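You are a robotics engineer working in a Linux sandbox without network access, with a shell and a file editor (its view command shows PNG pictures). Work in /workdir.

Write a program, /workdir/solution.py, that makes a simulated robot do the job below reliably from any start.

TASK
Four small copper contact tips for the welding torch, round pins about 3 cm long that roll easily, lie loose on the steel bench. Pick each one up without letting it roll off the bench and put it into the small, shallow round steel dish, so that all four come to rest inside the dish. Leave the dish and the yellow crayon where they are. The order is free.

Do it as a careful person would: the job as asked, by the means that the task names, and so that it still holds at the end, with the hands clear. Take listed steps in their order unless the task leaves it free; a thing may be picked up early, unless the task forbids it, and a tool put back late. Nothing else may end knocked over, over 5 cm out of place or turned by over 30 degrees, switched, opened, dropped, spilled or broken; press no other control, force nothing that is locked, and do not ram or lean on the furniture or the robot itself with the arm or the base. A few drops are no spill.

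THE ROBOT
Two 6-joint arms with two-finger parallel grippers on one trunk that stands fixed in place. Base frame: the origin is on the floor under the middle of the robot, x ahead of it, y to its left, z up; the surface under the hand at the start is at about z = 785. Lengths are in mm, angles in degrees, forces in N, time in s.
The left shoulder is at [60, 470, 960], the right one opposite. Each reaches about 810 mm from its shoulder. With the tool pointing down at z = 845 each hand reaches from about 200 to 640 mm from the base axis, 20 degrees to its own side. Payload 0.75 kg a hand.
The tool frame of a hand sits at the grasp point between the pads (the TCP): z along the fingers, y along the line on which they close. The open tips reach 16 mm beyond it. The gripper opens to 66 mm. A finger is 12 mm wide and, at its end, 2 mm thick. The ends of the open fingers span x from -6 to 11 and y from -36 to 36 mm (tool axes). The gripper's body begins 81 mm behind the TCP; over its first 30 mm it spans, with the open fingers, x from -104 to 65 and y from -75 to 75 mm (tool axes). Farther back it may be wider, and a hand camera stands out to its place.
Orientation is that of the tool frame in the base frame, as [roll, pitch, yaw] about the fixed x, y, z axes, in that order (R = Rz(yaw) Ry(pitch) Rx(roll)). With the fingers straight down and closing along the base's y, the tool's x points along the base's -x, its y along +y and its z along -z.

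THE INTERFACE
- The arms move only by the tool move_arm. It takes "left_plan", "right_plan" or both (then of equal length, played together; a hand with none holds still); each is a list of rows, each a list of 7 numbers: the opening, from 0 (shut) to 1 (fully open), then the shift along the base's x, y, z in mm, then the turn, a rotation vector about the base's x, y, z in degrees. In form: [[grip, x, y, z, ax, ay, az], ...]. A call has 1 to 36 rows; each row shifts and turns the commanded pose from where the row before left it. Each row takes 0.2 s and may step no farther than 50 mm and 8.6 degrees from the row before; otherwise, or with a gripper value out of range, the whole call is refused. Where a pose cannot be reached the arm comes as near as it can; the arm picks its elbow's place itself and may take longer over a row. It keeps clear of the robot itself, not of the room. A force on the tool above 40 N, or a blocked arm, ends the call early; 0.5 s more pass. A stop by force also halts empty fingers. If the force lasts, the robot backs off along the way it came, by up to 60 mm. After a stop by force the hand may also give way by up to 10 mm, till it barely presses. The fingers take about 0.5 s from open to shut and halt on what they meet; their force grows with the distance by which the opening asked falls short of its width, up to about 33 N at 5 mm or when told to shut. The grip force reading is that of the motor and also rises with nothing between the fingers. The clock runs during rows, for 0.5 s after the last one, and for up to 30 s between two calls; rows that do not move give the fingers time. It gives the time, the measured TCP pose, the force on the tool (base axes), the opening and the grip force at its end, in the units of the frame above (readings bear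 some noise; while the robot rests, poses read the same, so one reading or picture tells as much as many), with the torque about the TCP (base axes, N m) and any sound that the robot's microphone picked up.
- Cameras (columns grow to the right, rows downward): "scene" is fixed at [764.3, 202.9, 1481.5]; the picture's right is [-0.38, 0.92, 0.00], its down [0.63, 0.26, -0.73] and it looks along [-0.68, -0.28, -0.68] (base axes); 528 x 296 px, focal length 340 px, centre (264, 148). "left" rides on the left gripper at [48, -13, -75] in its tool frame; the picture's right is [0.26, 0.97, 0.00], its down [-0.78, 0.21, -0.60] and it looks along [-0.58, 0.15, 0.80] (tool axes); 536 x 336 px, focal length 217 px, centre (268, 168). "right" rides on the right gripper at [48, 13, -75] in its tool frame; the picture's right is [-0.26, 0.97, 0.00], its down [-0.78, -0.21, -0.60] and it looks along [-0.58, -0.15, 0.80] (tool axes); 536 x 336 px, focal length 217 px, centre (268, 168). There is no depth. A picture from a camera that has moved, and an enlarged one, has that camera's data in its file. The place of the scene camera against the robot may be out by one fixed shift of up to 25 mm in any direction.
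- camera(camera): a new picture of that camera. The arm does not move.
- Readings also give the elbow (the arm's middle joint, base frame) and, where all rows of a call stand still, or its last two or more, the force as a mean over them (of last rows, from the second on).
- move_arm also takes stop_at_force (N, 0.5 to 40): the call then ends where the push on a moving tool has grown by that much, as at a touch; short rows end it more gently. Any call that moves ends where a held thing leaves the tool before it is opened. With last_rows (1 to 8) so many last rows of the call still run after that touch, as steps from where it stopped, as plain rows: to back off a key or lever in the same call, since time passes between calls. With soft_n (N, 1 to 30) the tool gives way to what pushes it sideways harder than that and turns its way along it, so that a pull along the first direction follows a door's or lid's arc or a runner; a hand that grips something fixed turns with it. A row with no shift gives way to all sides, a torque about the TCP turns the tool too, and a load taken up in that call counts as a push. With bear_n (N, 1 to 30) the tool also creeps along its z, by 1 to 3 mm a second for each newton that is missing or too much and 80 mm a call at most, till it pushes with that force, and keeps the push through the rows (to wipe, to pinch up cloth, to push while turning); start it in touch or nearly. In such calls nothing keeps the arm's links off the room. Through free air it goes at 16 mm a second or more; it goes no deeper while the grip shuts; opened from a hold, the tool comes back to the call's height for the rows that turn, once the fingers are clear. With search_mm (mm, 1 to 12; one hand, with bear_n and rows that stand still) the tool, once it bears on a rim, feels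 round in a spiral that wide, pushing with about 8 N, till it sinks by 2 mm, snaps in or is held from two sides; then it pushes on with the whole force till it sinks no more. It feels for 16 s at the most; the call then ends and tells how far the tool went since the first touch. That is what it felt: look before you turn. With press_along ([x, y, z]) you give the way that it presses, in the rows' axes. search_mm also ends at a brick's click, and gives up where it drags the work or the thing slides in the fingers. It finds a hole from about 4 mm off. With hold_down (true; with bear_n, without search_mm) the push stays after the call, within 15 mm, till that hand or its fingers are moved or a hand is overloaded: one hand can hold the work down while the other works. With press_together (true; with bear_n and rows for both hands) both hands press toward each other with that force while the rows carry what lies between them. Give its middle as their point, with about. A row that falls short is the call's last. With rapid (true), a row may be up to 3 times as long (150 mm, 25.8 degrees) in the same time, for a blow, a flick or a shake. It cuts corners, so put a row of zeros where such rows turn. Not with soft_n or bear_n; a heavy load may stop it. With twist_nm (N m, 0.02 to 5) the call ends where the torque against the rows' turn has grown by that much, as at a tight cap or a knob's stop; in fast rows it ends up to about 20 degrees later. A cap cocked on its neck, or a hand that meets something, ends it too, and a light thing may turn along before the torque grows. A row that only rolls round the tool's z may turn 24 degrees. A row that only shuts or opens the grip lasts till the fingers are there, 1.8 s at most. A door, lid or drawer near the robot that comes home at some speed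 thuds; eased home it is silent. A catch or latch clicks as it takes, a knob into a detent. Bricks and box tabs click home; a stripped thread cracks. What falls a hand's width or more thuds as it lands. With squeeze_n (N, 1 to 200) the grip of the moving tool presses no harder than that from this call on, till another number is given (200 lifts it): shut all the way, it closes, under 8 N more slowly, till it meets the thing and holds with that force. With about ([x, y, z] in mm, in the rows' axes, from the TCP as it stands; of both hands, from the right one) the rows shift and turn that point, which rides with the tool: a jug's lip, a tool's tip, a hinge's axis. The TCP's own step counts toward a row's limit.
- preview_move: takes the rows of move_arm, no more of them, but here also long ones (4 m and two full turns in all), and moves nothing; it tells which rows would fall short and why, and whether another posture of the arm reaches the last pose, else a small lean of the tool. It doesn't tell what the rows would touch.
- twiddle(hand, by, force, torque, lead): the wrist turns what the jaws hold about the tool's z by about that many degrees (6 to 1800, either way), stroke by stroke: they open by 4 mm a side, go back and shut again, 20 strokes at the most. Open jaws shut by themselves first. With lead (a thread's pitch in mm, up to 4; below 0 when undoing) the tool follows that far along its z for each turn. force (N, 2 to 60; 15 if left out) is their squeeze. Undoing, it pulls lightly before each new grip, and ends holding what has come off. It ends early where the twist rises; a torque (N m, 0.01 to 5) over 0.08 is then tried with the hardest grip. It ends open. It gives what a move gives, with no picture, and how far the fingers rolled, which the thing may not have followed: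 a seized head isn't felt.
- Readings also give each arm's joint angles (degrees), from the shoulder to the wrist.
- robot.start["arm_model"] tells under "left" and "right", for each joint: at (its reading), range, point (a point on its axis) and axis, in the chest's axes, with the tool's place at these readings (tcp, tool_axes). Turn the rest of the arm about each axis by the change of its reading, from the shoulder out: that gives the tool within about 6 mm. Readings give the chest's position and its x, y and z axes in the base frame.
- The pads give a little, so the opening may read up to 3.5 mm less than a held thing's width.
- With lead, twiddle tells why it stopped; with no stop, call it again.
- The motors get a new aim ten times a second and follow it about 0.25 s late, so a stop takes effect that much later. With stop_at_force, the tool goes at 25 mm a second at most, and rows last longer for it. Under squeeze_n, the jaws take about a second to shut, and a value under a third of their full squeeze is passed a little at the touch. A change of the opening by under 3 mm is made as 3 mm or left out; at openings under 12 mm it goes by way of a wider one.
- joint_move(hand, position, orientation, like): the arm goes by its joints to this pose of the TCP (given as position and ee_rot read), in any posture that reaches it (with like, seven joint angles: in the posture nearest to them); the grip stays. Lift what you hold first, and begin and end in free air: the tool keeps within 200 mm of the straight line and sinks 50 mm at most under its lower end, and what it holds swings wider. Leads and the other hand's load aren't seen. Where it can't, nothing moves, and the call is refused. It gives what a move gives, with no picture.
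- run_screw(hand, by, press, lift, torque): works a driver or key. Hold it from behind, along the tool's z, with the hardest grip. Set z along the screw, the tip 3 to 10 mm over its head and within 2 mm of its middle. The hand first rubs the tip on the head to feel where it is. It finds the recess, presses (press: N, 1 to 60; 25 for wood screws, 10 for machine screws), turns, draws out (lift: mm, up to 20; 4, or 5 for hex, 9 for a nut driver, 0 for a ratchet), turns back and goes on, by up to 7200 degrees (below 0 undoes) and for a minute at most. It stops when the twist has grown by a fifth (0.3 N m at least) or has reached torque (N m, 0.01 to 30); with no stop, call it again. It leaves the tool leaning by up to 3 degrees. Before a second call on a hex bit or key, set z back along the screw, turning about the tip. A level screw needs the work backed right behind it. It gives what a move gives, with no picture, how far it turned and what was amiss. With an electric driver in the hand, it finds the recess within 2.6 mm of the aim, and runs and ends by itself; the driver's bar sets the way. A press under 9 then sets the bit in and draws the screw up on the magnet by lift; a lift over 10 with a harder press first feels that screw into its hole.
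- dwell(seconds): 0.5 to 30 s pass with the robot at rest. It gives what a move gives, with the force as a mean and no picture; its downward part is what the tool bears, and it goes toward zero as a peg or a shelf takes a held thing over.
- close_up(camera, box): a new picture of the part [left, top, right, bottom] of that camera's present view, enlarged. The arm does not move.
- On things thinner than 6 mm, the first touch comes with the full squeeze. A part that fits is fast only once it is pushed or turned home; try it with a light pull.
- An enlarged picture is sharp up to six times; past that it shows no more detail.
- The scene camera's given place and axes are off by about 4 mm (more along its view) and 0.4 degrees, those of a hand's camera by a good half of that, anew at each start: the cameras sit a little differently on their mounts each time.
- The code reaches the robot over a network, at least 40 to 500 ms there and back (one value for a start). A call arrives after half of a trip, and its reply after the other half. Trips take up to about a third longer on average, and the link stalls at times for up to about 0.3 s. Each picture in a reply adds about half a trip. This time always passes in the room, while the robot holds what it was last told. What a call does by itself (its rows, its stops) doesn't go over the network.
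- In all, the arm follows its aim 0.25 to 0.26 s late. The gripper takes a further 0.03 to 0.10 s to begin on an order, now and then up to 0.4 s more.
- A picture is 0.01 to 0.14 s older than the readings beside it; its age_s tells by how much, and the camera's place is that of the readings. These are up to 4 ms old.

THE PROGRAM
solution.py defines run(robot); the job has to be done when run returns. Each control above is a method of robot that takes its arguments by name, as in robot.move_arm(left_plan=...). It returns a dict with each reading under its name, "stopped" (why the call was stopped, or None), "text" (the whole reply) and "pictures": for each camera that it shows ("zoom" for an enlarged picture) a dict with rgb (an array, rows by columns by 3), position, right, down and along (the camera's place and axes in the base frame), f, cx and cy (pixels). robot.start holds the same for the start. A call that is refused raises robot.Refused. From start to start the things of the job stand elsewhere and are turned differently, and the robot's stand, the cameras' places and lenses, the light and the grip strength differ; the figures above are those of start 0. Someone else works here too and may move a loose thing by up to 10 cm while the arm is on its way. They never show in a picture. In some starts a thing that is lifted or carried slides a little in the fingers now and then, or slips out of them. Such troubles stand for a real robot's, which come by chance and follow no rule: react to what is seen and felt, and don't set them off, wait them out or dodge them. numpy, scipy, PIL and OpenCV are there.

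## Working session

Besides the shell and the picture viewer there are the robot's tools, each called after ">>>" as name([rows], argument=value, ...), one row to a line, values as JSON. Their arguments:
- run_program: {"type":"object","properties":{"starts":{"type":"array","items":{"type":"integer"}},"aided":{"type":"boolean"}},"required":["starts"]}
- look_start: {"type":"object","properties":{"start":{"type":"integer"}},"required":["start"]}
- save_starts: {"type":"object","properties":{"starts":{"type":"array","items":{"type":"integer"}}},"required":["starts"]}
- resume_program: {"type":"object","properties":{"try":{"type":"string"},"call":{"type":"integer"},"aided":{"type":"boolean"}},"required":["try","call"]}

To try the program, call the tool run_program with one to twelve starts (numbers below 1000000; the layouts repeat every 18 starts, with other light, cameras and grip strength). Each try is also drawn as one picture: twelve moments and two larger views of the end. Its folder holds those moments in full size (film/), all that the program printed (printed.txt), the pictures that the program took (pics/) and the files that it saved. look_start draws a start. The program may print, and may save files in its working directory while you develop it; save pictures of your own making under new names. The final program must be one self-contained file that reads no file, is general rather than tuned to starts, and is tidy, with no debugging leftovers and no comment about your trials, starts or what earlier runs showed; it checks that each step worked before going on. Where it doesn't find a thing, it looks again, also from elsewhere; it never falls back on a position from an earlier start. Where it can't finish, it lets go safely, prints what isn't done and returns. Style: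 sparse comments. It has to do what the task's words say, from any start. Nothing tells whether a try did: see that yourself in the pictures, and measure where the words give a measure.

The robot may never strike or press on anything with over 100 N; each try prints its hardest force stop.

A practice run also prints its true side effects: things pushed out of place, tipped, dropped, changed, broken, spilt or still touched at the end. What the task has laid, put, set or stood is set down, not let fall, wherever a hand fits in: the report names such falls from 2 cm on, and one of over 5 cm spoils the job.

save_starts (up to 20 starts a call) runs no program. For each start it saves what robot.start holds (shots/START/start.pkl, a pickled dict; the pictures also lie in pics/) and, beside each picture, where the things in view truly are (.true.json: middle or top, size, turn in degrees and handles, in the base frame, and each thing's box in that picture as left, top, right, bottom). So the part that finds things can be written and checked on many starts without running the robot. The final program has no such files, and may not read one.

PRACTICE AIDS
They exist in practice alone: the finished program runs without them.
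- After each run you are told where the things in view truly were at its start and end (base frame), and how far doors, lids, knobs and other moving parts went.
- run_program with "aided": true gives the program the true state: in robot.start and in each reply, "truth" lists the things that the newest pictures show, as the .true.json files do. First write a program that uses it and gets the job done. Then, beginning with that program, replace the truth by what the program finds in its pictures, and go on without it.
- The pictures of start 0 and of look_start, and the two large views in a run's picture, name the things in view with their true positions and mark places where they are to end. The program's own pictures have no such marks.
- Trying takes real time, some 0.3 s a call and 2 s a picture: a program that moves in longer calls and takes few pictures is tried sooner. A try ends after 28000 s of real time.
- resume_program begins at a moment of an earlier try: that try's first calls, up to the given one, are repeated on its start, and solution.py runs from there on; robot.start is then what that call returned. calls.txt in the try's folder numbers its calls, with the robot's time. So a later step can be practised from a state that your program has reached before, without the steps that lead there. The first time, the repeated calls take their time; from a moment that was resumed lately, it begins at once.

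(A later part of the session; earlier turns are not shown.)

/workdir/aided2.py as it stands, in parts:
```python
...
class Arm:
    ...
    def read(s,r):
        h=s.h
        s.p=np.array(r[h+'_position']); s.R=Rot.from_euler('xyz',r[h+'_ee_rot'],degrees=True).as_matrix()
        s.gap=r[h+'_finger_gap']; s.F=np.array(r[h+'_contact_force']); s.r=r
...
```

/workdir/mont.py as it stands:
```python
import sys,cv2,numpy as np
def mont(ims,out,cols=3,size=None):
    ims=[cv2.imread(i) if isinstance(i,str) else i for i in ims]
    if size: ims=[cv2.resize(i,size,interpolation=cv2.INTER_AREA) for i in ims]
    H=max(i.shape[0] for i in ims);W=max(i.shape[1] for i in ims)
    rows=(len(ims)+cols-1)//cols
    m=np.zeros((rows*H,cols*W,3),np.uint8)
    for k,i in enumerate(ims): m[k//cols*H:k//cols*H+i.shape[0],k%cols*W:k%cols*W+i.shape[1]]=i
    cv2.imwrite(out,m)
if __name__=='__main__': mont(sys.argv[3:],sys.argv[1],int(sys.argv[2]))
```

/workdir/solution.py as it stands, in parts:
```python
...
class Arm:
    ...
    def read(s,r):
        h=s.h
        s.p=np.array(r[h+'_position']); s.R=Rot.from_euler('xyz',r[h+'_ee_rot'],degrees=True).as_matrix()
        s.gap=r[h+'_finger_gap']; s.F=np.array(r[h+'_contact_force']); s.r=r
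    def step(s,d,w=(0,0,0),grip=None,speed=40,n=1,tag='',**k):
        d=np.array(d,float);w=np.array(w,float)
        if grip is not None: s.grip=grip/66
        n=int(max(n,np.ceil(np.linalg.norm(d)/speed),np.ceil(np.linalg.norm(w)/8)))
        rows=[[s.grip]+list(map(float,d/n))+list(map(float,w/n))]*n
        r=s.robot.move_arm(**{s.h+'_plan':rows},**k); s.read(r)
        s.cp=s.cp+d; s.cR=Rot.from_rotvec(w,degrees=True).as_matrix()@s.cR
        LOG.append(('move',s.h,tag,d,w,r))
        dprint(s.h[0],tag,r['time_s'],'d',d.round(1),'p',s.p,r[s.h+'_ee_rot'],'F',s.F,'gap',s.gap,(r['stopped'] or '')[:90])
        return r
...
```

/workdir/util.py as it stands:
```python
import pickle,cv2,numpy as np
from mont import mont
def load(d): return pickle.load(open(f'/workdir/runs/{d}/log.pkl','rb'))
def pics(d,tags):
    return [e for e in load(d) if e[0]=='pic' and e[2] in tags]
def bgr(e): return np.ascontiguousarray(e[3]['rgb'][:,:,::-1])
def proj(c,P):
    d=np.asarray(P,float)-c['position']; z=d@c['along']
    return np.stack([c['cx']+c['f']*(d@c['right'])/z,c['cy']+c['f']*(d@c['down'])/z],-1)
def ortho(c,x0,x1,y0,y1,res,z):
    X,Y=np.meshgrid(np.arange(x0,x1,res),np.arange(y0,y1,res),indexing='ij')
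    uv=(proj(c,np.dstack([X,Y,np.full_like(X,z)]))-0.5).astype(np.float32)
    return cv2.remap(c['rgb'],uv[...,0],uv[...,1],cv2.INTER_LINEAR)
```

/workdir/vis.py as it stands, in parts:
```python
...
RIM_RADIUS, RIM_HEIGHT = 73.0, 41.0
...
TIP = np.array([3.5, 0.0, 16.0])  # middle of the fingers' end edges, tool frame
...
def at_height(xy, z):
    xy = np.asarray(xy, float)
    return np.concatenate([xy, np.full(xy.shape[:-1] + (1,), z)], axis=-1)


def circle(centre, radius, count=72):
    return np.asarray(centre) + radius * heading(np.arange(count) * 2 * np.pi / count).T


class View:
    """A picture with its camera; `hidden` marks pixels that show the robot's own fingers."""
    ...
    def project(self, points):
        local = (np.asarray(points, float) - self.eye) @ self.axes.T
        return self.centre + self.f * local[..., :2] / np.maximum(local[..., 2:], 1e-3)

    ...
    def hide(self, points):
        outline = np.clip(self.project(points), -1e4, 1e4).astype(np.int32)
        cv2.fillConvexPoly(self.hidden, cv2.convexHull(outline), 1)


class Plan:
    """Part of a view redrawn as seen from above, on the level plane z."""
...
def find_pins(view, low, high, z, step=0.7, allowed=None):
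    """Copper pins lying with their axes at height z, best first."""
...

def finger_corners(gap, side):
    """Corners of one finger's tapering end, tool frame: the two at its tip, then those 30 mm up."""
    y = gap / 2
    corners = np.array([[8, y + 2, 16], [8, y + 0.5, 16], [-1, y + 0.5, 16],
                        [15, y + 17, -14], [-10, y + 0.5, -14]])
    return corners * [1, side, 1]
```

```bash
cd /workdir; python3 - <<'EOF'
s=open('vis.py').read()
s=s[:s.index('def finger_corners')]
s+='''def find_dish(view, low, high, bench, step=1.25):
    """Centre of the dish, from its round rim and the bare steel inside it; None if not in view."""
    plan = Plan(view, np.subtract(low, 100), np.add(high, 100), bench + RIM_HEIGHT, step)
    pad = int(80 / step)
    seen = cv2.erode(plan.seen.astype(np.uint8), np.ones((5, 5))).astype(np.float32)
    grey, warm = plan.log.mean(2), plan.log[..., 0] - plan.log[..., 2]
    slopes = np.array([np.gradient(cv2.GaussianBlur(c, (0, 0), 0.7), step) for c in (grey, 3 * warm)])
    rows, columns = grey.shape
    count = 72
    radii = RIM_RADIUS + np.array([-2.5, 0, 2.5])
    votes = np.zeros((len(radii), rows, columns), np.float32)
    cover = np.zeros_like(votes)
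    wide_seen = np.pad(seen, pad)
    for normal in circle((0, 0), 1, count):
        across = np.hypot(*(slopes[:, 0] * normal[0] + slopes[:, 1] * normal[1]))
        along = np.hypot(*(slopes[:, 1] * normal[0] - slopes[:, 0] * normal[1]))
        edge = np.tanh(np.maximum(across - 1.5 * along - 0.01, 0) / 0.04).astype(np.float32)
        edge = np.pad(cv2.GaussianBlur(cv2.dilate(edge, np.ones((3, 3))), (0, 0), 0.8) * seen, pad)
        for k, radius in enumerate(radii):
            i, j = np.round(pad + normal * radius / step).astype(int)
            votes[k] += edge[i:i + rows, j:j + columns]
            cover[k] += wide_seen[i:i + rows, j:j + columns]
    score = (votes / np.maximum(cover + 4, 0.35 * count)).max(0)
    i, j = np.unravel_index(score.argmax(), score.shape)
    centre = plan.xy[i, j]
    distance = np.linalg.norm(plan.xy - centre, axis=2)
    inside = plan.seen & (distance < RIM_RADIUS - 6)
    around = plan.seen & (distance > RIM_RADIUS + 6) & (distance < RIM_RADIUS + 40)
    if not inside.any() or not around.any():
        return None
    second = score[distance > 20].max()
    return centre, score[i, j], second, cover[1, i, j] / count, np.median(warm[around]) - np.median(warm[inside]), np.median(grey[inside]) - np.median(grey[around])


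def finger(gap, side, height):
    """Corners of one finger's section at this height over its end, tool frame."""
    front, back = 8 + 0.23 * height, -1 - 0.46 * height
    inner, outer = gap / 2 + 0.5, gap / 2 + 2 + 0.4 * height
    corners = [[front, outer], [front, inner], [back, inner + 0.12 * height], [back, outer]]
    return at_height(corners, TIP[2] - height) * [1, side, 1]


def fingertip_shift(view, position, rotation, gap):
    """Shift of a hand camera, in tool axes, that lays the fingers' known outline on their picture."""
    grey = np.log(cv2.GaussianBlur(view.rgb.mean(2), (0, 0), 0.6) + 8)
    zoom = view.f / 217
    points, normals = [], []
    for side in (-1, 1):
        end, above = (view.project(position + finger(gap, side, h) @ rotation.T) for h in (0, 10))
        middle = np.r_[end, above].mean(0)
        for a, b in ((above[0], end[0]), (end[1], end[2]), (end[2], above[2])):
            normal = np.array([a[1] - b[1], b[0] - a[0]]) / np.linalg.norm(b - a)
            points += list(np.linspace(a, b, 10)[1:-1])
            normals += [normal * np.sign(normal @ ((a + b) / 2 - middle))] * 8
    points, normals = np.array(points) - 0.5, np.array(normals) * 1.5 * zoom
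    shifts = np.dstack(np.mgrid[-12:12.1:0.5, -12:12.1:0.5]).reshape(-1, 1, 2) * zoom
    outside, inside = (map_coordinates(grey, (points + shifts + s * normals).T[::-1], order=1, mode="nearest")
                       for s in (1, -1))
    score = np.tanh((outside - inside) / 0.6).mean(0)
    depth = (position + rotation @ TIP - view.eye) @ view.axes[2]
    return -rotation.T @ (shifts[score.argmax(), 0] * depth / view.f @ view.axes[:2]), score.max()
'''
open('vis.py','w').write(s)
EOF
cat > tv.py <<'EOF'
from util import *
import vis,time,sys
from vis import *
np.set_printoptions(precision=2,suppress=True,linewidth=200)
RUNS=['003_start0','003_start1','003_start2']+[f'005_start{i}' for i in (4,6,9,13,16,17)]
def handview(e):
    v=View(e[3]);r=e[5];h=e[1]
    p=np.array(r[h+'_position']);R=Rotation.from_euler('xyz',r[h+'_ee_rot'],degrees=True).as_matrix();g=r[h+'_finger_gap']
    for s in(-1,1): v.hide(p+np.r_[finger(g,s,0),finger(g,s,72)]@R.T)
    return v,p,R,g
if __name__=='__main__':
  for d in RUNS:
    for h in('left','right'):
        out=[]
        for e in pics(d,['high','mid','low','touch','after']):
            if e[1]==h:
                v,p,R,g=handview(e);s,q=fingertip_shift(v,p,R,g);out.append(np.r_[s,q])
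        out=np.array(out);print(d,h,np.median(out,0),'maxdev',abs(out-np.median(out,0)).max(0)[:3],'minq',out[:,3].min().round(2))
  for d in RUNS:
    L=load(d);s=L[0][1];D=[t for t in s['truth'] if t['name']=='tip dish'][0]['centre'][:2]
    t=time.time();r=find_dish(View(s['pictures']['scene']),(200,-350),(620,350),785);print(d,'scene',r[0]-D,np.array(r[1:]),round(time.time()-t,2))
    o=[]
    for e in pics(d,['over','after']):
        v,p,R,g=handview(e);r=find_dish(v,p[:2]-100,p[:2]+100,785);o.append(np.r_[np.linalg.norm(r[0]-D),r[1:]])
    o=np.array(o);print('   hand min',o.min(0),'max',o.max(0))
EOF
python3 tv.py
```

```text
003_start0 left [-1.02  1.64 -1.03  0.73] maxdev [0.78 0.89 0.61] minq 0.46
003_start0 right [-2.8   1.37 -1.7   0.76] maxdev [1.27 1.02 0.75] minq 0.42
003_start1 left [-1.29  0.98 -1.16  0.62] maxdev [3.5  1.41 2.68] minq 0.37
003_start1 right [-0.39 -1.47 -0.68  0.58] maxdev [1.86 1.61 1.23] minq 0.43
003_start2 left [-0.83 -1.05 -0.41  0.7 ] maxdev [1.19 0.46 0.96] minq 0.5
003_start2 right [ 0.14 -1.84 -0.13  0.74] maxdev [0.72 1.45 0.27] minq 0.52
005_start4 left [0.27 0.55 0.07 0.56] maxdev [4.3  2.39 3.23] minq 0.38
005_start4 right [0.12 1.   0.13 0.51] maxdev [1.18 1.35 1.09] minq 0.44
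005_start6 left [1.13 0.15 0.9  0.51] maxdev [1.14 1.44 0.76] minq 0.35
005_start6 right [0.7  1.28 0.67 0.53] maxdev [3.32 2.02 2.56] minq 0.4
005_start9 left [-1.01 -0.26 -0.82  0.58] maxdev [0.59 0.79 0.41] minq 0.46
005_start9 right [0.59 0.39 0.48 0.58] maxdev [1.84 0.54 1.3 ] minq 0.45
005_start13 left [ 2.12 -0.76  1.66  0.48] maxdev [2.29 0.6  1.66] minq 0.35
005_start13 right [-2.87 -1.63 -2.41  0.56] maxdev [4.23 0.54 3.1 ] minq 0.4
005_start16 left [0.81 0.33 0.55 0.64] maxdev [1.07 0.74 0.81] minq 0.5
005_start16 right [-1.75  2.64 -0.81  0.57] maxdev [1.82 0.72 1.25] minq 0.42
005_start17 left [-1.04  0.53 -0.82  0.51] maxdev [5.85 1.23 4.11] minq 0.4
005_start17 right [-0.39  0.85 -0.14  0.68] maxdev [1.67 0.75 1.09] minq 0.58
003_start0 scene [-13.25   8.  ] [0.87 0.56 1.   0.01 0.67] 1.05
   hand min [ 9.07  0.76  0.54  0.35 -0.02  0.37] max [14.66  0.88  0.68  0.56  0.07  0.67]
003_start1 scene [13.5  7.5] [0.82 0.46 1.   0.04 0.51] 1.1
   hand min [2.46 0.76 0.53 0.4  0.03 0.27] max [7.07 0.88 0.69 0.67 0.09 0.64]
003_start2 scene [ -6.5 -14. ] [0.81 0.35 1.   0.09 0.64] 1.07
   hand min [2.86 0.78 0.51 0.35 0.04 0.21] max [6.82 0.85 0.61 0.64 0.11 0.65]
005_start4 scene [-19.    12.25] [0.8  0.38 1.   0.03 0.19] 0.92
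   hand min [1.38 0.82 0.48 0.39 0.02 0.37] max [7.74 0.86 0.65 0.51 0.06 0.62]
005_start6 scene [-14.25 -11.25] [0.76 0.48 1.   0.09 0.68] 1.09
   hand min [1.46 0.82 0.47 0.35 0.04 0.21] max [12.05  0.86  0.63  0.5   0.12  0.63]
005_start9 scene [-9.25 17.25] [0.64 0.6  1.   0.07 0.59] 1.1
   hand min [4.16 0.74 0.49 0.38 0.03 0.13] max [10.98  0.85  0.7   0.64  0.08  0.6 ]
005_start13 scene [6.75 9.75] [0.78 0.46 1.   0.03 0.59] 1.08
   hand min [4.17 0.68 0.51 0.36 0.01 0.33] max [8.27 0.85 0.67 0.61 0.04 0.57]
005_start16 scene [-13.25   9.25] [0.77 0.42 1.   0.04 0.53] 1.11
   hand min [2.93 0.8  0.5  0.35 0.04 0.19] max [10.75  0.86  0.66  0.69  0.09  0.65]
005_start17 scene [-13.     5.75] [0.88 0.77 1.   0.09 0.82] 1.15
   hand min [3.85 0.75 0.47 0.36 0.02 0.16] max [8.73 0.86 0.68 0.6  0.08 0.7 ]
```

```bash
cd /workdir; cat > tv2.py <<'EOF'
from tv import *
import re
src=open('vis.py').read()
for sc,off in((0.6,1.5),(0.25,1.5),(0.25,1.0),(0.12,1.0)):
    ns={};exec(src.replace('/ 0.6).mean',f'/ {sc}).mean').replace('* 1.5 * zoom',f'* {off} * zoom'),ns)
    dev={}
    for d in RUNS:
      L=pics(d,['high','mid','low','touch','after'])
      for h in('left','right'):
        out=[];tags=[]
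        for e in L:
            if e[1]==h:
                v,p,R,g=handview(e);s,q=ns['fingertip_shift'](v,p,R,g);out.append(s);tags.append(e[2])
        out=np.array(out)
        for t,x in zip(tags,out-np.median(out,0)): dev.setdefault(t,[]).append(abs(x[0]+.5*x[2]))
    print(sc,off,{t:np.percentile(v,[50,90,100]) for t,v in dev.items()})
EOF
python3 tv2.py
cat > tv3.py <<'EOF'
from tv import *
rows={}
for d in RUNS:
    L=load(d);s=L[0][1];T=s['truth']
    D=np.array([t for t in T if t['name']=='tip dish'][0]['centre'][:2])
    P=np.array([t['centre'][:2] for t in T if t['name']=='contact tip'])
    off=find_dish(View(s['pictures']['scene']),(200,-350),(620,350),785)[0]-D
    for e in L:
        if e[0]!='pic': continue
        t0=time.time()
        if e[2]=='tile':
            v=View(e[3]);v.hide(np.r_[at_height(circle(D+off,78),827),at_height(circle(D+off,62),785)])
            r=find_pins(v,(200,-560),(620,460),788.7);Q=P+off;tol=12
        elif e[2] in('high','mid','low','touch'):
            v,p,R,g=handview(e);v.hide(np.r_[at_height(circle(D,84),827),at_height(circle(D,66),785)])
            w=130 if e[2]=='high' else 40
            r=find_pins(v,p[:2]-w,p[:2]+w,788.7,step=0.7 if e[2]=='high' else .5);Q=np.array([t['centre'][:2] for t in e[4] if t['name']=='contact tip']);tol=22
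            if not any(np.linalg.norm(x.xy-p[:2])<25 for x in r): print('miss',d,e[2])
        else: continue
        for x in r:
            ok=np.linalg.norm(Q-x.xy,axis=1).min()<tol
            rows.setdefault((e[2],ok),[]).append([x.score,x.copper,x.edge,x.hue,x.visible,x.scale,*x.xy,time.time()-t0])
for k,v in sorted(rows.items()):
    v=np.array(v);print(k,len(v),'score copper edge hue vis scale')
    o=v[np.argsort(v[:,0])]
    print(o[:4] if k[1] else o[-4:])
    if k[1]: print(' min',v.min(0)[:6],'med',np.median(v,0)[:6],'max',v.max(0))
EOF
python3 tv3.py
```

```text
0.6 1.5 {'high': array([0.49, 2.02, 2.44]), 'mid': array([0.53, 1.07, 1.73]), 'low': array([0.52, 2.01, 3.07]), 'touch': array([0.64, 5.31, 7.9 ]), 'after': array([0.46, 1.63, 2.1 ])}
0.25 1.5 {'high': array([0.59, 1.98, 2.69]), 'mid': array([0.64, 0.95, 1.11]), 'low': array([0.56, 2.18, 3.28]), 'touch': array([0.64, 2.64, 7.79]), 'after': array([0.51, 1.52, 2.34])}
0.25 1.0 {'high': array([0.56, 1.89, 2.53]), 'mid': array([0.61, 0.92, 1.14]), 'low': array([0.5 , 1.55, 3.34]), 'touch': array([0.62, 2.73, 6.04]), 'after': array([0.38, 1.39, 2.53])}
0.12 1.0 {'high': array([0.47, 1.9 , 2.72]), 'mid': array([0.57, 0.95, 1.12]), 'low': array([0.48, 1.46, 3.34]), 'touch': array([0.43, 1.68, 7.45]), 'after': array([0.54, 1.38, 2.56])}
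('high', np.False_) 102 score copper edge hue vis scale
[[  0.55   0.02   0.1    0.13   1.     0.99 449.58 340.36   0.24]
 [  0.59  -0.01   0.21   0.19   1.     0.92 385.19 337.14   0.51]
 [  0.59  -0.02   0.23  -0.01   0.91   0.76 539.09  77.     0.36]
 [  0.62  -0.01   0.05   0.     1.     0.95 554.99 -65.97   0.72]]
('high', np.True_) 41 score copper edge hue vis scale
[[  0.18   0.     0.03   0.01   1.     0.92 502.33 124.62   0.67]
 [  0.31   0.13   0.2    0.17   1.     0.85 415.2  208.02   0.46]
 [  0.32   0.06   0.2    0.09   1.     0.93 459.63 194.82   0.36]
 [  0.33   0.16   0.18   0.17   1.     0.98 357.35 132.48   0.24]]
 min [0.18 0.   0.03 0.01 0.74 0.85] med [0.55 0.17 0.3  0.23 1.   0.96] max [  0.7    0.29   0.46   0.35   1.     1.03 502.33 311.74   0.75]
('low', np.False_) 32 score copper edge hue vis scale
[[   0.24    0.01    0.05    0.11    0.83    0.94  457.02  -12.95    0.15]
 [   0.31    0.02    0.07    0.07    0.87    0.9   451.12 -230.51    0.15]
 [   0.44    0.01    0.02    0.03    0.88    0.99  360.02 -456.63    0.17]
 [   0.45    0.03    0.07    0.11    0.76    0.9   345.72 -347.34    0.18]]
('low', np.True_) 53 score copper edge hue vis scale
[[   0.06    0.      0.      0.02    0.43    0.95  419.69  197.63    0.15]
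 [   0.08    0.      0.03    0.1     0.89    0.98  362.87 -119.16    0.21]
 [   0.13    0.01    0.04    0.03    0.82    0.99  333.8  -115.91    0.2 ]
 [   0.14    0.      0.04    0.07    0.8     0.98  414.97  200.96    0.11]]
 min [ 0.06 -0.    0.    0.02  0.43  0.82] med [0.73 0.24 0.41 0.29 1.   0.97] max [  0.92   0.33   0.59   0.45   1.     1.04 500.31 311.67   0.27]
('mid', np.False_) 3 score copper edge hue vis scale
[[   0.07    0.04    0.04    0.12    1.      0.99  401.07 -334.19    0.11]
 [   0.12    0.      0.      0.      0.39    0.97  538.39 -115.38    0.18]
 [   0.17    0.      0.      0.      0.37    0.96  537.65 -147.55    0.18]]
('mid', np.True_) 13 score copper edge hue vis scale
[[   0.12    0.      0.      0.05    0.54    0.97  421.48  197.17    0.13]
 [   0.64    0.23    0.24    0.26    1.      0.98  415.71  205.52    0.07]
 [   0.7     0.17    0.36    0.33    1.      0.94  352.12 -133.35    0.07]
 [   0.74    0.26    0.3     0.35    1.      0.98  310.37 -186.28    0.08]]
 min [0.12 0.   0.   0.05 0.54 0.94] med [0.82 0.26 0.44 0.33 1.   0.98] max [  0.93   0.31   0.6    0.41   1.     1.   497.22 282.46   0.18]
('tile', np.False_) 162 score copper edge hue vis scale
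[[   0.57   -0.07    0.08   -0.06    0.9     1.01  600.14 -167.53    0.72]
 [   0.63    0.2     0.02    0.55    0.7     0.81  413.02  338.11    0.3 ]
 [   0.71    0.28    0.34    0.34    1.      0.99  323.08 -437.49    0.34]
 [   0.72    0.26    0.05    0.66    0.84    0.88  384.34  313.33    0.16]]
('tile', np.True_) 36 score copper edge hue vis scale
[[   0.21    0.      0.36    0.25    0.28    0.97  304.06 -168.03    0.86]
 [   0.5     0.09    0.21    0.07    0.77    0.9   316.7  -122.79    0.17]
 [   0.56    0.16    0.26    0.3     1.      1.02  257.25  311.13    0.42]
 [   0.56    0.14    0.32    0.3     1.      0.96  370.78 -125.25    0.61]]
 min [0.21 0.   0.21 0.07 0.28 0.87] med [0.71 0.23 0.39 0.3  1.   0.98] max [  0.82   0.29   0.49   0.4    1.     1.02 497.41 322.8    0.96]
('touch', np.False_) 40 score copper edge hue vis scale
[[   0.28    0.04    0.02    0.06    0.9     1.05  335.1  -128.49    0.29]
 [   0.3     0.01    0.03    0.04    0.89    0.97  506.21 -114.74    0.23]
 [   0.38    0.03    0.02    0.11    0.76    0.89  343.21 -347.24    0.2 ]
 [   0.42    0.01    0.02    0.03    0.85    0.87  358.96 -456.74    0.11]]
('touch', np.True_) 53 score copper edge hue vis scale
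[[  0.05   0.     0.     0.05   0.48   0.98 422.32 197.95   0.13]
 [  0.11  -0.     0.04   0.09   0.93   0.92 303.19 287.23   0.1 ]
 [  0.14   0.01   0.03   0.11   0.99   1.   379.55 205.25   0.17]
 [  0.15   0.     0.04   0.11   0.76   0.91 368.46 207.43   0.17]]
 min [ 0.05 -0.    0.   -0.01  0.48  0.87] med [0.7  0.23 0.44 0.28 1.   0.96] max [  0.87   0.3    0.6    0.43   1.     1.   515.33 311.55   0.4 ]
```

```bash
cd /workdir; python3 - <<'EOF'
s=open('tv.py').read()
s=s.replace("    for s in(-1,1): v.hide","""    m=1 if h=='left' else -1
    A=np.array([[.2552*m,.9669,0],[-.7766,.2056*m,-.5956],[-.576,.1511*m,.8033]])
    R=v.axes.T@A;p=v.eye-R@np.array([47.5,-12.7*m,-74.8])
    for s in(-1,1): v.hide""")
s=s[:s.index("if __name__")]
open('tv.py','w').write(s)
s=open('tv2.py').read().replace("((0.6,1.5),(0.25,1.5),(0.25,1.0),(0.12,1.0))","((0.25,1.0),(0.12,1.0))")
open('tv2.py','w').write(s)
EOF
python3 tv2.py
cat > tv4.py <<'EOF'
from tv import *
ims=[]
for d in RUNS:
    L=load(d);out=[]
    for e in L:
        if e[0]!='pic' or e[2] not in('after','dish','over'): continue
        if e[2]=='dish': v=View(e[3]);c=find_dish(v,(200,-350),(620,350),785)[0]
        else: v,p,R,g=handview(e);c=find_dish(v,p[:2]-100,p[:2]+100,785)[0]
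        n=sum(t['name']=='contact tip' and 798<t['centre'][2]<806 for t in e[4])
        r=find_pins(v,c-75,c+75,802.2,step=.6,allowed=lambda xy:np.linalg.norm(xy-c,axis=-1)<66)
        good=[x for x in r if x.score>.3 and x.copper>.06 and x.edge>.13 and x.visible>.8 and np.linalg.norm(x.xy-c)<58]
        out.append(f'{e[2][0]}{len(good)}/{n}')
        if len(good)!=n and e[2]!='over':
            im=bgr(e).copy()
            for x in r:
                q=v.project(at_height(x.points(),802.2)).astype(int);cv2.line(im,tuple(q[0]),tuple(q[-1]),(0,255,0) if x in good else (255,0,0),1)
            u=np.clip(v.project(at_height(c,802)).astype(int)-110,0,None);ims.append(cv2.resize(im[u[1]:u[1]+220,u[0]:u[0]+220],(260,260)))
            print('  ',[np.round([x.score,x.copper,x.edge,x.visible],2).tolist() for x in r if x not in good and x.copper>.03])
    print(d,out)
mont(ims[:12],'pics/a.png',6)
EOF
python3 tv4.py
```

```text
0.25 1.0 {'high': array([0.06, 0.25, 0.44]), 'mid': array([0.09, 0.24, 0.25]), 'low': array([0.13, 0.29, 3.28]), 'touch': array([0.16, 3.25, 6.92]), 'after': array([0.1 , 0.25, 0.4 ])}
0.12 1.0 {'high': array([0.1 , 0.4 , 0.59]), 'mid': array([0.03, 0.15, 0.45]), 'low': array([0.09, 0.52, 3.04]), 'touch': array([0.21, 2.71, 6.7 ]), 'after': array([0.19, 0.48, 3.35])}
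   [[0.38, 0.2, 0.13, 1.0]]
003_start0 ['o0/0', 'a1/1', 'o0/0', 'a0/2', 'o2/2', 'a3/3', 'o3/3', 'a4/4', 'd4/4']
   [[0.33, 0.15, 0.1, 1.0]]
   [[0.24, 0.08, 0.03, 0.57]]
   [[0.23, 0.14, 0.11, 1.0]]
003_start1 ['o1/1', 'a1/1', 'o1/2', 'a0/2', 'o2/3', 'a2/3', 'o0/3', 'a2/4', 'd4/4']
   [[0.13, 0.07, 0.1, 1.0]]
   [[0.23, 0.1, 0.19, 1.0], [0.18, 0.03, 0.02, 0.63]]
   [[0.16, 0.04, 0.02, 0.57], [0.11, 0.06, 0.04, 1.0]]
003_start2 ['o0/0', 'a1/1', 'o0/1', 'a1/2', 'o2/2', 'a2/3', 'o1/3', 'a2/4', 'd4/4']
   []
   []
   [[0.17, 0.08, 0.15, 1.0]]
005_start4 ['o0/0', 'a0/1', 'o0/1', 'a0/2', 'o2/2', 'a3/3', 'o0/3', 'a1/4', 'd4/4']
   [[0.17, 0.08, 0.07, 0.85], [0.13, 0.03, 0.03, 0.56]]
005_start6 ['o0/0', 'a0/0', 'o1/0', 'a1/1', 'o2/1', 'a2/2', 'o2/2', 'a2/3', 'd3/3']
   [[0.21, 0.1, 0.17, 1.0]]
   []
005_start9 ['o0/0', 'a1/1', 'o0/0', 'a0/2', 'o2/2', 'a2/2', 'o0/2', 'a2/3', 'd3/3']
   [[0.21, 0.09, 0.19, 1.0]]
   []
   [[0.23, 0.09, 0.18, 1.0]]
   [[0.22, 0.09, 0.2, 1.0]]
005_start13 ['o0/0', 'a0/1', 'o0/1', 'a0/1', 'o1/1', 'a1/2', 'o0/2', 'a0/3', 'd3/3']
   [[0.29, 0.13, 0.15, 1.0], [0.19, 0.1, 0.11, 1.0]]
   [[0.3, 0.17, 0.11, 1.0]]
   [[0.24, 0.14, 0.18, 0.78]]
005_start16 ['o0/0', 'a1/1', 'o0/1', 'a0/2', 'o2/2', 'a2/3', 'o0/2', 'a1/4', 'd4/4']
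   []
005_start17 ['o0/0', 'a0/0', 'o0/0', 'a1/1', 'o2/1', 'a2/2', 'o1/2', 'a2/3', 'd3/3']
```

View /workdir/pics/a.png

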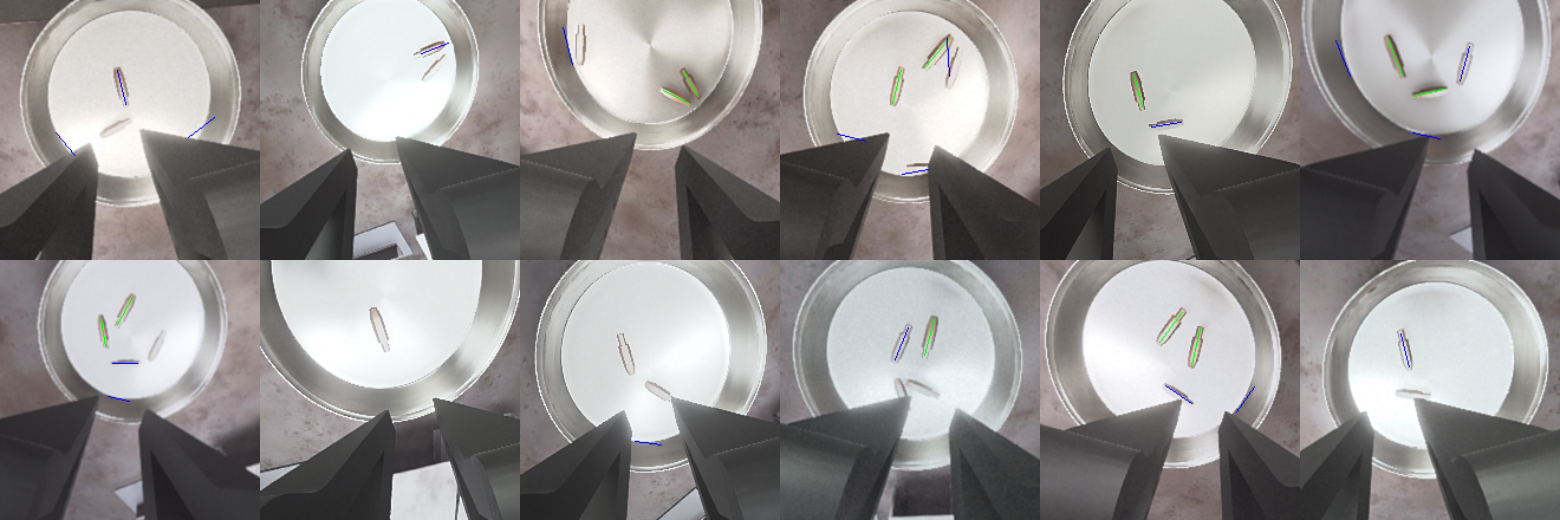

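```bash
cd /workdir; cat > sol.py <<'EOF'
"""Pick four copper contact tips off the bench and lay them in the steel dish."""
import itertools
from dataclasses import dataclass

import cv2
import numpy as np
from scipy.ndimage import map_coordinates, maximum_filter
from scipy.optimize import minimize
from scipy.spatial.transform import Rotation

PIN_COUNT = 4
BENCH = 785.0
WORK_LOW, WORK_HIGH = np.array([170.0, -600.0]), np.array([640.0, 560.0])

PIN_RADIUS, PIN_LENGTH = 3.6, 28.0
PIN_PROFILE = ([-14, -8.1, -7.9, 7, 14], [2.2, 2.2, 3.8, 3.8, 2.2])  # stem, body, nose
RIM_RADIUS, RIM_HEIGHT = 73.0, 41.0
FLOOR_RADIUS, FLOOR_HEIGHT = 59.0, 13.5

TIP = np.array([3.5, 0.0, 16.0])  # middle of the fingers' end edges, tool frame
FULL_GAP = 66.0
WRIST_BACK = 216.0
EASY_REACH, FULL_REACH = 572.0, 592.0  # shoulder to wrist
MAX_LEAN = 25
SQUEEZE = 15
LOOK_HEIGHT, CARRY_HEIGHT = 110.0, 62.0
UP = np.array([0.0, 0.0, 1.0])


class Setback(Exception):
    """A step did not work; the job goes on from a fresh look."""


class Dropped(Setback):
    pass


# Geometry

def heading(angle):
    return np.array([np.cos(angle), np.sin(angle)])


def bearing(vector):
    return np.arctan2(vector[1], vector[0])


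def wrap(angle, period=2 * np.pi):
    return (angle + period / 2) % period - period / 2


def length(vectors):
    return np.linalg.norm(vectors, axis=-1)


def at_height(xy, z):
    xy = np.asarray(xy, float)
    return np.concatenate([xy, np.full(xy.shape[:-1] + (1,), z)], axis=-1)


def circle(centre, radius, count=72):
    return np.asarray(centre) + radius * heading(np.arange(count) * 2 * np.pi / count).T


def tool_rotation(yaw, lean=0):
    """Fingers down, camera looking along yaw; a lean (degrees) swings the fingers that way."""
    return Rotation.from_euler("yz", [-np.radians(lean), yaw]).as_matrix() @ np.diag([-1.0, 1, -1])


def finger(gap, side, height):
    """Corners of one finger's section at this height over its end, tool frame."""
    front, back = 8 + 0.23 * height, -1 - 0.46 * height
    inner, outer = gap / 2 + 0.5, gap / 2 + 2 + 0.4 * height
    corners = [[front, outer], [front, inner], [back, inner + 0.12 * height], [back, outer]]
    return at_height(corners, TIP[2] - height) * [1, side, 1]


@dataclass(eq=False)
class Pin:
    xy: np.ndarray
    angle: float
    score: float = 0.0

    def points(self):
        return self.xy + np.linspace(-12, 12, 7)[:, None] * heading(self.angle)

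    def distance(self, points):
        return length(np.asarray(points)[..., None, :] - self.points()).min(-1)

    def shifted(self, shift):
        return Pin(self.xy + shift, self.angle, self.score)


def distinct(pins, apart=5):
    kept = []
    for pin in sorted(pins, key=lambda p: -p.score):
        if all(np.mean(other.distance(pin.points()) < apart) < 0.3 for other in kept):
            kept.append(pin)
    return kept


# Vision

class View:
    """A picture with its camera; `hidden` marks pixels that are not to be searched."""

    def __init__(self, picture, shift=(0, 0, 0)):
        self.rgb = np.asarray(picture["rgb"]).astype(np.float32)
        self.eye = np.asarray(picture["position"], float) + shift
        self.axes = np.array([picture["right"], picture["down"], picture["along"]], float)
        self.f = float(picture["f"])
        self.centre = np.array([picture["cx"], picture["cy"]], float)
        self.size = np.array(self.rgb.shape[1::-1])
        self.hidden = np.zeros(self.rgb.shape[:2], np.uint8)

    def project(self, points):
        local = (np.asarray(points, float) - self.eye) @ self.axes.T
        return self.centre + self.f * local[..., :2] / np.maximum(local[..., 2:], 1e-3)

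    def locate(self, pixels, z):
        rays = at_height((np.asarray(pixels, float) - self.centre) / self.f, 1.0) @ self.axes
        return (self.eye + rays * (z - self.eye[2]) / np.minimum(rays[..., 2:], -0.05))[..., :2]

    def box(self, pixel, zoom):
        span = self.size / zoom
        corner = np.clip(pixel - span / 2, 0, self.size - span)
        return [int(round(v)) for v in (*corner, *(corner + span))]

    def hide(self, points):
        if ((points - self.eye) @ self.axes[2]).min() > 5:
            cv2.fillConvexPoly(self.hidden, cv2.convexHull(self.project(points).astype(np.int32)), 1)

    def hide_dish(self, centre):
        self.hide(np.r_[at_height(circle(centre, RIM_RADIUS + 2), BENCH + RIM_HEIGHT),
                        at_height(circle(centre, FLOOR_RADIUS - 3), BENCH)])


class Plan:
    """Part of a view redrawn as seen from above, on the level plane z."""

    def __init__(self, view, low, high, z, step):
        corners = view.locate(view.size * [[0, 0], [1, 0], [0, 1], [1, 1]], z)
        self.low = np.maximum(low, corners.min(0))
        high = np.maximum(np.minimum(high, corners.max(0)), self.low + 40)
        self.step = step
        self.xy = np.dstack(np.meshgrid(*(np.arange(a, b, step) for a, b in zip(self.low, high)), indexing="ij"))
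        pixels = np.clip(view.project(at_height(self.xy, z)) - 0.5, -9, 9999).astype(np.float32)
        pixels_per_step = step * view.f / length(at_height((self.low + high) / 2, z) - view.eye)
        source = cv2.GaussianBlur(view.rgb, (0, 0), max(0.5, 0.45 * pixels_per_step))
        rgb = cv2.remap(source, pixels, None, cv2.INTER_LINEAR, borderMode=cv2.BORDER_REPLICATE)
        self.seen = cv2.remap(1 - view.hidden, pixels, None, cv2.INTER_NEAREST) > 0
        red, green, blue = np.moveaxis(np.log(rgb + 8), 2, 0)
        self.grey = np.log(rgb.mean(2) + 8)
        self.warmth = red - blue
        self.yellow = self.seen & (green - blue > 0.28) & (green - blue > 0.62 * self.warmth)

    def sample(self, image, xy):
        return map_coordinates(image, np.moveaxis((xy - self.low) / self.step, -1, 0), order=1)

    def excess(self, image, window=36):
        """The image less its local median, unseen parts being filled in from around them."""
        weight = self.seen.astype(np.float32)
        total, share = (cv2.GaussianBlur(a, (0, 0), 8 / self.step) for a in (image * weight, weight))
        image = np.where(self.seen, image, total / (share + 1e-6))
        low, span = image.min(), np.ptp(image) + 1e-6
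        coded = ((image - low) * 255 / span + 0.5).astype(np.uint8)
        median = cv2.medianBlur(coded, int(window / self.step) | 1) * span / 255 + low
        return ((image - median) * self.seen).astype(np.float32)


def pin_outline(pose, slant, margins):
    """Silhouettes of a lying pin in a plan, grown by each margin.

    The pose is x, y, turn and stretch, the last two in mm at the pin's end;
    slant is the run of the line of sight per unit of height.
    """
    half = PIN_LENGTH / 2
    axis, side = heading(pose[2] / half), heading(pose[2] / half + np.pi / 2)
    scale, widen = 1 + pose[3] / half, np.hypot(1, slant @ side)
    margins = np.array(margins)[:, None]
    stations, across = np.linspace(-13, 13, 18), np.linspace(-1.3, 1.3, 5) * widen
    r = np.interp(stations, *PIN_PROFILE) * widen * scale + margins
    end = (half + 2 * abs(slant @ axis)) * scale + margins + 0 * across
    u = np.hstack([stations * scale + 0 * r] * 2 + [end, -end])
    v = np.hstack([r, -r] + [across + 0 * end] * 2)
    return pose[:2] + u[..., None] * axis + v[..., None] * side


def bar_kernel(angle, step):
    reach = int(20 / step)
    grid = np.dstack(np.mgrid[-reach:reach + 1, -reach:reach + 1]) * step
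    u, v = abs(grid @ heading(angle)), abs(grid @ heading(angle + np.pi / 2))
    inner = (u < 12) & (v < 3.3)
    ring = (u < 19) & (v < 9) & ((u > 16) | (v > 5.5))
    return (inner / inner.sum() - ring / ring.sum()).astype(np.float32)


def fit_pin(plan, likeness, xy, angle, slant):
    """Pose and contrast of the outline that best parts pin from ground."""
    def cost(pose):
        bands = plan.sample(likeness, pin_outline(pose, slant, (-1.5, -0.7, 0.9, 1.8)))
        return bands[2:].mean() - bands[:2].mean() + 0.01 * pose[3] ** 2

    fits = []
    for flip in (0, np.pi):
        start = np.r_[xy, (angle + flip) * PIN_LENGTH / 2, 0]
        simplex = start + np.r_[np.zeros((1, 4)), 1.2 * np.eye(4)]
        fits.append(minimize(cost, start, method="Nelder-Mead",
                             options=dict(initial_simplex=simplex, xatol=0.1, fatol=0.003, maxfev=120)))
    best = min(fits, key=lambda fit: fit.fun)
    return best.x, -best.fun


def find_pins(view, low, high, step=0.7, dish=None):
    """Pins on the bench or, given its centre, on the dish's floor; best first."""
    z = BENCH + PIN_RADIUS + (0 if dish is None else FLOOR_HEIGHT)
    plan = Plan(view, low, high, z, step)
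    if dish is not None:
        plan.seen &= length(plan.xy - dish) < FLOOR_RADIUS + 7
    if plan.seen.sum() * step ** 2 < 600:
        return []
    warm, bright = plan.excess(plan.warmth), plan.excess(plan.grey)
    # Glare can turn a pin's top face white, so brightness counts as well as colour.
    likeness = np.clip((np.maximum(warm, 0) + np.maximum(bright - 0.08, 0)) / 0.3, 0, 1)
    if dish is not None:
        likeness = np.clip(warm / 0.14, 0, 1)
    likeness[cv2.dilate(plan.yellow.astype(np.uint8), np.ones((5, 5))) > 0] = 0
    angles = np.arange(16) * np.pi / 16
    response = np.array([cv2.filter2D(likeness, -1, bar_kernel(a, step)) for a in angles])
    best = response.max(0)
    peaks = np.argwhere((best > 0.12) & (best == maximum_filter(best, int(5 / step) | 1)))
    colour = np.array([cv2.filter2D(np.clip(warm, 0, 0.3), -1, bar_kernel(a, step)) for a in angles]).max(0)
    pins = []
    for i, j in sorted(peaks, key=lambda p: -colour[tuple(p)])[:14]:
        slant = (plan.xy[i, j] - view.eye[:2]) / (view.eye[2] - z)
        pose, contrast = fit_pin(plan, likeness, plan.xy[i, j], angles[response[:, i, j].argmax()], slant)
        outlines = pin_outline(pose, slant, (-1.5, -0.7, 1.3, 2.4))
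        greys, warmths = (plan.sample(image, outlines) for image in (plan.grey, plan.warmth))
        copper = np.percentile(warmths[:2].mean(0) - warmths[2:].mean(0), 70)
        edge = np.percentile(np.hypot(greys[:2].mean(0) - greys[2], 2 * (warmths[:2].mean(0) - warmths[2])), 25)
        visible = plan.sample(plan.seen.astype(np.float32), outlines[1]).mean()
        if dish is None:
            real = contrast > 0.28 and copper > 0.06 and edge > 0.13
        else:
            real = contrast > 0.25 and copper > 0.04 and length(pose[:2] - dish) < FLOOR_RADIUS - 1
        if real and visible > 0.85:
            pins.append(Pin(pose[:2], pose[2] * 2 / PIN_LENGTH, contrast))
    return distinct(pins)


def find_crayon(view, low, high):
    plan = Plan(view, low, high, BENCH + 5, 2.0)
    return plan.xy[cv2.morphologyEx(plan.yellow.astype(np.uint8), cv2.MORPH_OPEN, np.ones((2, 2))) > 0]


def find_dish(view, low, high, least_seen=0.35, step=1.25):
    """Centre of the dish, from its round rim and the bright steel within; None if it is not in view."""
    plan = Plan(view, low - 100, high + 100, BENCH + RIM_HEIGHT, step)
    slopes = np.array([np.gradient(cv2.GaussianBlur(c, (0, 0), 0.7), step) for c in (plan.grey, 3 * plan.warmth)])
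    seen = cv2.erode(plan.seen.astype(np.uint8), np.ones((5, 5))).astype(np.float32)
    (rows, columns), pad, count = seen.shape, int(80 / step), 72
    radii = RIM_RADIUS + np.array([-2.5, 0, 2.5])
    votes, cover = np.zeros((2, len(radii), rows, columns), np.float32)
    padded = np.pad(seen, pad)
    for normal in circle((0, 0), 1, count):
        across = np.hypot(*(slopes[:, 0] * normal[0] + slopes[:, 1] * normal[1]))
        along = np.hypot(*(slopes[:, 1] * normal[0] - slopes[:, 0] * normal[1]))
        edge = np.tanh(np.maximum(across - 1.5 * along - 0.01, 0) / 0.04).astype(np.float32)
        edge = np.pad(cv2.GaussianBlur(cv2.dilate(edge, np.ones((3, 3))), (0, 0), 0.8) * seen, pad)
        for k, radius in enumerate(radii):
            i, j = np.round(pad + normal * radius / step).astype(int)
            votes[k] += edge[i:i + rows, j:j + columns]
            cover[k] += padded[i:i + rows, j:j + columns]
    score = (votes / np.maximum(cover + 4, least_seen * count)).max(0)
    peaks = np.argwhere((score > 0.6) & (score == maximum_filter(score, 15)))
    for i, j in sorted(peaks, key=lambda p: -score[tuple(p)])[:6]:
        distance = length(plan.xy - plan.xy[i, j]) - RIM_RADIUS
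        inside, around = plan.seen & (distance < -6), plan.seen & (distance > 6) & (distance < 40)
        if inside.any() and around.any() and np.median(plan.grey[inside]) > np.median(plan.grey[around]) + 0.03:
            return plan.xy[i, j]
    return None


def camera_offset(view, position, rotation, gap):
    """Shift of a hand camera, in tool axes, that lays the fingers' known outline on their picture."""
    grey = np.log(cv2.GaussianBlur(view.rgb.mean(2), (0, 0), 0.6) + 8)
    depth = (position + rotation @ TIP - view.eye) @ view.axes[2]
    pixels_per_mm = view.f / depth
    points, normals = [], []
    for side in (-1, 1):
        end, above = (view.project(position + finger(gap, side, h) @ rotation.T) for h in (0, 10))
        middle = np.r_[end, above].mean(0)
        for a, b in ((above[0], end[0]), (end[1], end[2]), (end[2], above[2])):
            normal = np.array([a[1] - b[1], b[0] - a[0]]) / length(b - a)
            points += list(np.linspace(a, b, 10)[1:-1] - 0.5)
            normals += [normal * np.sign(normal @ ((a + b) / 2 - middle))] * 8
    shifts = np.dstack(np.mgrid[-6:6.1:0.25, -6:6.1:0.25]).reshape(-1, 1, 2)
    outside, inside = (map_coordinates(grey, (points + (shifts + s * np.array(normals)) * pixels_per_mm).T[::-1],
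                                       order=1, mode="nearest") for s in (0.5, -0.5))
    score = np.tanh((outside - inside) / 0.25).mean(0)
    return -rotation.T @ (shifts[score.argmax(), 0] @ view.axes[:2]), score.max()


# Motion

class Arm:
    """One arm, steered by the middle of its fingertips and corrected on its readings."""

    def __init__(self, robot, name):
        self.robot, self.name = robot, name
        start = robot.start
        self.shoulder = (np.array(start["arm_model"][name]["point"][1]) @ np.array(start["chest axes"])
                         + start["chest position"])
        self.opening = FULL_GAP
        self.held_width = 0.0
        self.height_error = 0.0
        self.camera_offsets = []
        self.parked = False
        self.read(start)
        camera = View(start["pictures"][name])
        self.camera_place = self.rotation.T @ (camera.eye - self.position)
        self.camera_axes = camera.axes @ self.rotation

    def read(self, reply):
        self.position = np.array(reply[f"{self.name}_position"], float)
        self.rotation = Rotation.from_euler("xyz", reply[f"{self.name}_ee_rot"], degrees=True).as_matrix()
        self.gap = reply[f"{self.name}_finger_gap"]
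        self.push = reply[f"{self.name}_contact_force"][2]

    @property
    def tip(self):
        return self.position + self.rotation @ TIP - self.height_error * UP

    @property
    def yaw(self):
        return bearing(self.rotation[:, 1]) - np.pi / 2

    def outward(self, xy):
        return bearing(xy - self.shoulder[:2])

    def stretch(self, tip, rotation):
        return length(tip - WRIST_BACK * rotation[:, 2] - self.shoulder)

    def lean_for(self, tip, yaw):
        """The least lean that brings a point within easy reach."""
        return next((a for a in range(MAX_LEAN) if self.stretch(tip, tool_rotation(yaw, a)) < EASY_REACH), MAX_LEAN)

    def reaches(self, tip):
        return self.stretch(tip, tool_rotation(self.outward(tip[:2]), MAX_LEAN)) < FULL_REACH

    def move(self, shift=(0, 0, 0), turn=(0, 0, 0), stride=40, rest=0, **options):
        shift, turn = np.asarray(shift, float), np.asarray(turn, float)
        count = int(np.clip(np.ceil(max(length(shift) / stride, length(turn) / 8)), 1, 36 - rest))
        grip = self.opening / FULL_GAP
        rows = [[grip, *(shift / count).tolist(), *(turn / count).tolist()]] * count + [[grip] + [0.0] * 6] * rest
        reply = self.robot.move_arm(**{f"{self.name}_plan": rows}, **options)
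        self.read(reply)
        self.parked = False
        if self.held_width and self.gap < 0.45 * self.held_width:
            self.held_width = 0.0
            raise Dropped("a tip slipped from the fingers")
        if reply["stopped"] and "left the tool" not in reply["stopped"]:
            raise Setback(reply["stopped"])

    def error(self, tip, rotation):
        shift = tip + self.height_error * UP - rotation @ TIP - self.position
        return shift, Rotation.from_matrix(rotation @ self.rotation.T).as_rotvec(degrees=True)

    def go(self, tip, rotation, within=6.0, tries=3, stride=40):
        # The wrist cannot roll through the side that faces its shoulder, so long turns go the other way.
        outward = self.outward(self.tip[:2])
        now, then = (wrap(yaw - outward) for yaw in (self.yaw, bearing(rotation[:, 1]) - np.pi / 2))
        if abs(then - now) > np.radians(150):
            self.move(turn=np.degrees(then - now) / 2 * UP)
        for _ in range(tries):
            self.move(*self.error(tip, rotation), stride=stride, rest=1)
            shift, turn = self.error(tip, rotation)
            if length(shift) < within and length(turn) < 4:
                break

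    def rise(self, height, stride=20):
        """Draw the fingers back along their length until they are this high over the bench."""
        back = -self.rotation[:, 2] / abs(self.rotation[2, 2])
        for _ in range(4):
            missing = BENCH + height - self.tip[2]
            if missing < 3:
                break
            # Friction swallows the first part of a move that reverses the joints.
            self.move(back * missing + UP * np.clip(self.push + 8, 0, 14), stride=stride)

    def set_opening(self, opening, **options):
        self.opening = opening
        self.move(rest=3, **options)

    def touch_down(self, target, rotation, overshoot):
        """Creep down on a point until the fingers stop under a growing push; True if they do.

        Joint friction swamps the force reading, so the touch is told mainly by the halt.
        """
        slope = rotation[:, 2] / rotation[2, 2]
        free_push, halts, waits = [min(self.push, 6.0)], 0, 0
        for _ in range(60):
            before = self.tip[2]
            height = before - target[2]
            if height < -overshoot:
                return False
            shift, turn = self.error(target + slope * height, rotation)
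            drop = 3.0 if height > 7 else 1.5
            if 4 < height < 10 and length(shift[:2]) > 1.5 and waits < 5:
                drop, waits = 0.0, waits + 1
            gain = 0.0 if halts else 0.8
            self.move(gain * np.clip(shift * [1, 1, 0], -4, 4) - slope * drop, 0.6 * gain * turn)
            level = np.median(free_push)
            if before - self.tip[2] > 0.45 * max(drop, 1):
                free_push.append(self.push)
                halts = 0
            elif drop and self.push > level + 1:
                halts += 1
            if (halts >= 2 and self.push > level + 4) or (halts and self.push > level + 9):
                if self.push > level + 7:
                    self.move(UP * min((self.push - level - 4) / 3, 4))
                return True
        return False

    def park(self):
        if not self.parked:
            self.rise(LOOK_HEIGHT)
            self.opening = FULL_GAP
            self.go(np.array([235, np.sign(self.shoulder[1]) * 330, BENCH + 280]), tool_rotation(0), within=30)
            self.parked = True

    def look(self, point=None, zoom=1, calibrate=False):
        """A hand camera picture, enlarged around a point if one is given, with the fingers masked."""
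        if point is None:
            picture = self.robot.camera(camera=self.name)["pictures"][self.name]
        else:
            frame = View(self.robot.start["pictures"][self.name])
            frame.eye = self.position + self.rotation @ self.camera_place
            frame.axes = self.camera_axes @ self.rotation.T
            box = frame.box(frame.project(point), zoom)
            picture = self.robot.close_up(camera=self.name, box=box)["pictures"]["zoom"]
        view = View(picture)
        self.rotation = Rotation.from_matrix(view.axes.T @ self.camera_axes).as_matrix()
        self.position = view.eye - self.rotation @ self.camera_place
        if calibrate:
            offset, quality = camera_offset(view, self.position, self.rotation, self.gap)
            if quality > 0.55:
                self.camera_offsets.append(offset)
        if self.camera_offsets:
            view.eye += self.rotation @ np.median(self.camera_offsets, axis=0)
        for side in (-1, 1):
            view.hide(self.position + np.r_[finger(self.gap, side, 0), finger(self.gap, side, 72)] @ self.rotation.T)
        view.eye -= self.height_error * UP
        return view


@dataclass
class Grasp:
    turn: float  # of the tool from the pin's axis: across the pin, or end to end
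    lean: float
    width: float
    opening: float

    def rotation(self, pin):
        return tool_rotation(pin.angle + self.turn, self.lean)

    def point(self, pin):
        return at_height(pin.xy, BENCH + 4.5 * abs(np.sin(np.radians(self.lean))))

    def clearance(self, pin, dish, clutter):
        """Room left between the fingers and the dish or low things on the bench."""
        def outline(heights):
            corners = np.array([finger(self.opening, side, h) for h in heights for side in (-1, 1)])
            points = np.linspace(corners, np.roll(corners, 1, axis=1), 4).reshape(-1, 3)
            return self.point(pin) + (points - TIP) @ self.rotation(pin).T

        points = outline(range(0, 70, 5))
        height = points[:, 2] - BENCH
        wall = np.interp(height, [0, FLOOR_HEIGHT, RIM_HEIGHT], [FLOOR_RADIUS, FLOOR_RADIUS + 3, RIM_RADIUS + 2])
        room = np.hypot(length(points[:, :2] - dish) - wall, np.maximum(height - RIM_HEIGHT - 2, 0))
        room = np.where((length(points[:, :2] - dish) < wall) & (height < RIM_HEIGHT + 2), -room, room).min()
        if len(clutter):
            room = min(room, length(outline((0, 8))[:, None, :2] - clutter).min() - 1)
        return room


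def choose_grasp(arm, pin, dish, clutter):
    """The plainest grasp that is in reach and keeps the fingers clear."""
    ranked = []
    for quarter, lean, slack in itertools.product(range(4), (0, 8, -8, 16, -16, 24, -24, -32), (17, 10)):
        width = PIN_LENGTH if quarter % 2 else 2 * PIN_RADIUS
        grasp = Grasp(quarter * np.pi / 2, lean, width, width + slack)
        twist = abs(np.degrees(wrap(pin.angle + grasp.turn - arm.outward(pin.xy) / 2)))
        stretch = arm.stretch(grasp.point(pin), grasp.rotation(pin))
        if twist < 135 and stretch < FULL_REACH:
            room = grasp.clearance(pin, dish, clutter)
            cost = (twist / 60 + abs(lean) / 4 + 8 * (quarter % 2) + (17 - slack) / 3
                    + max(stretch - EASY_REACH, 0) / 4 + 3 * max(7 - room, 0))
            ranked.append((cost, room, grasp))
    if not ranked:
        raise Setback("a tip is out of reach")
    _, room, grasp = min(ranked, key=lambda entry: entry[0])
    if room < -3:
        raise Setback("no room for the fingers beside a tip")
    return grasp


# The job

class Job:
    def __init__(self, robot):
        self.robot = robot
        self.arms = [Arm(robot, name) for name in ("left", "right")]
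        self.scene_errors = []
        self.dish = None
        self.loose = []
        self.contents = []  # pins in the dish, from its centre
        self.crayon = np.zeros((0, 2))
        self.failures = []

    def scene(self, box=None):
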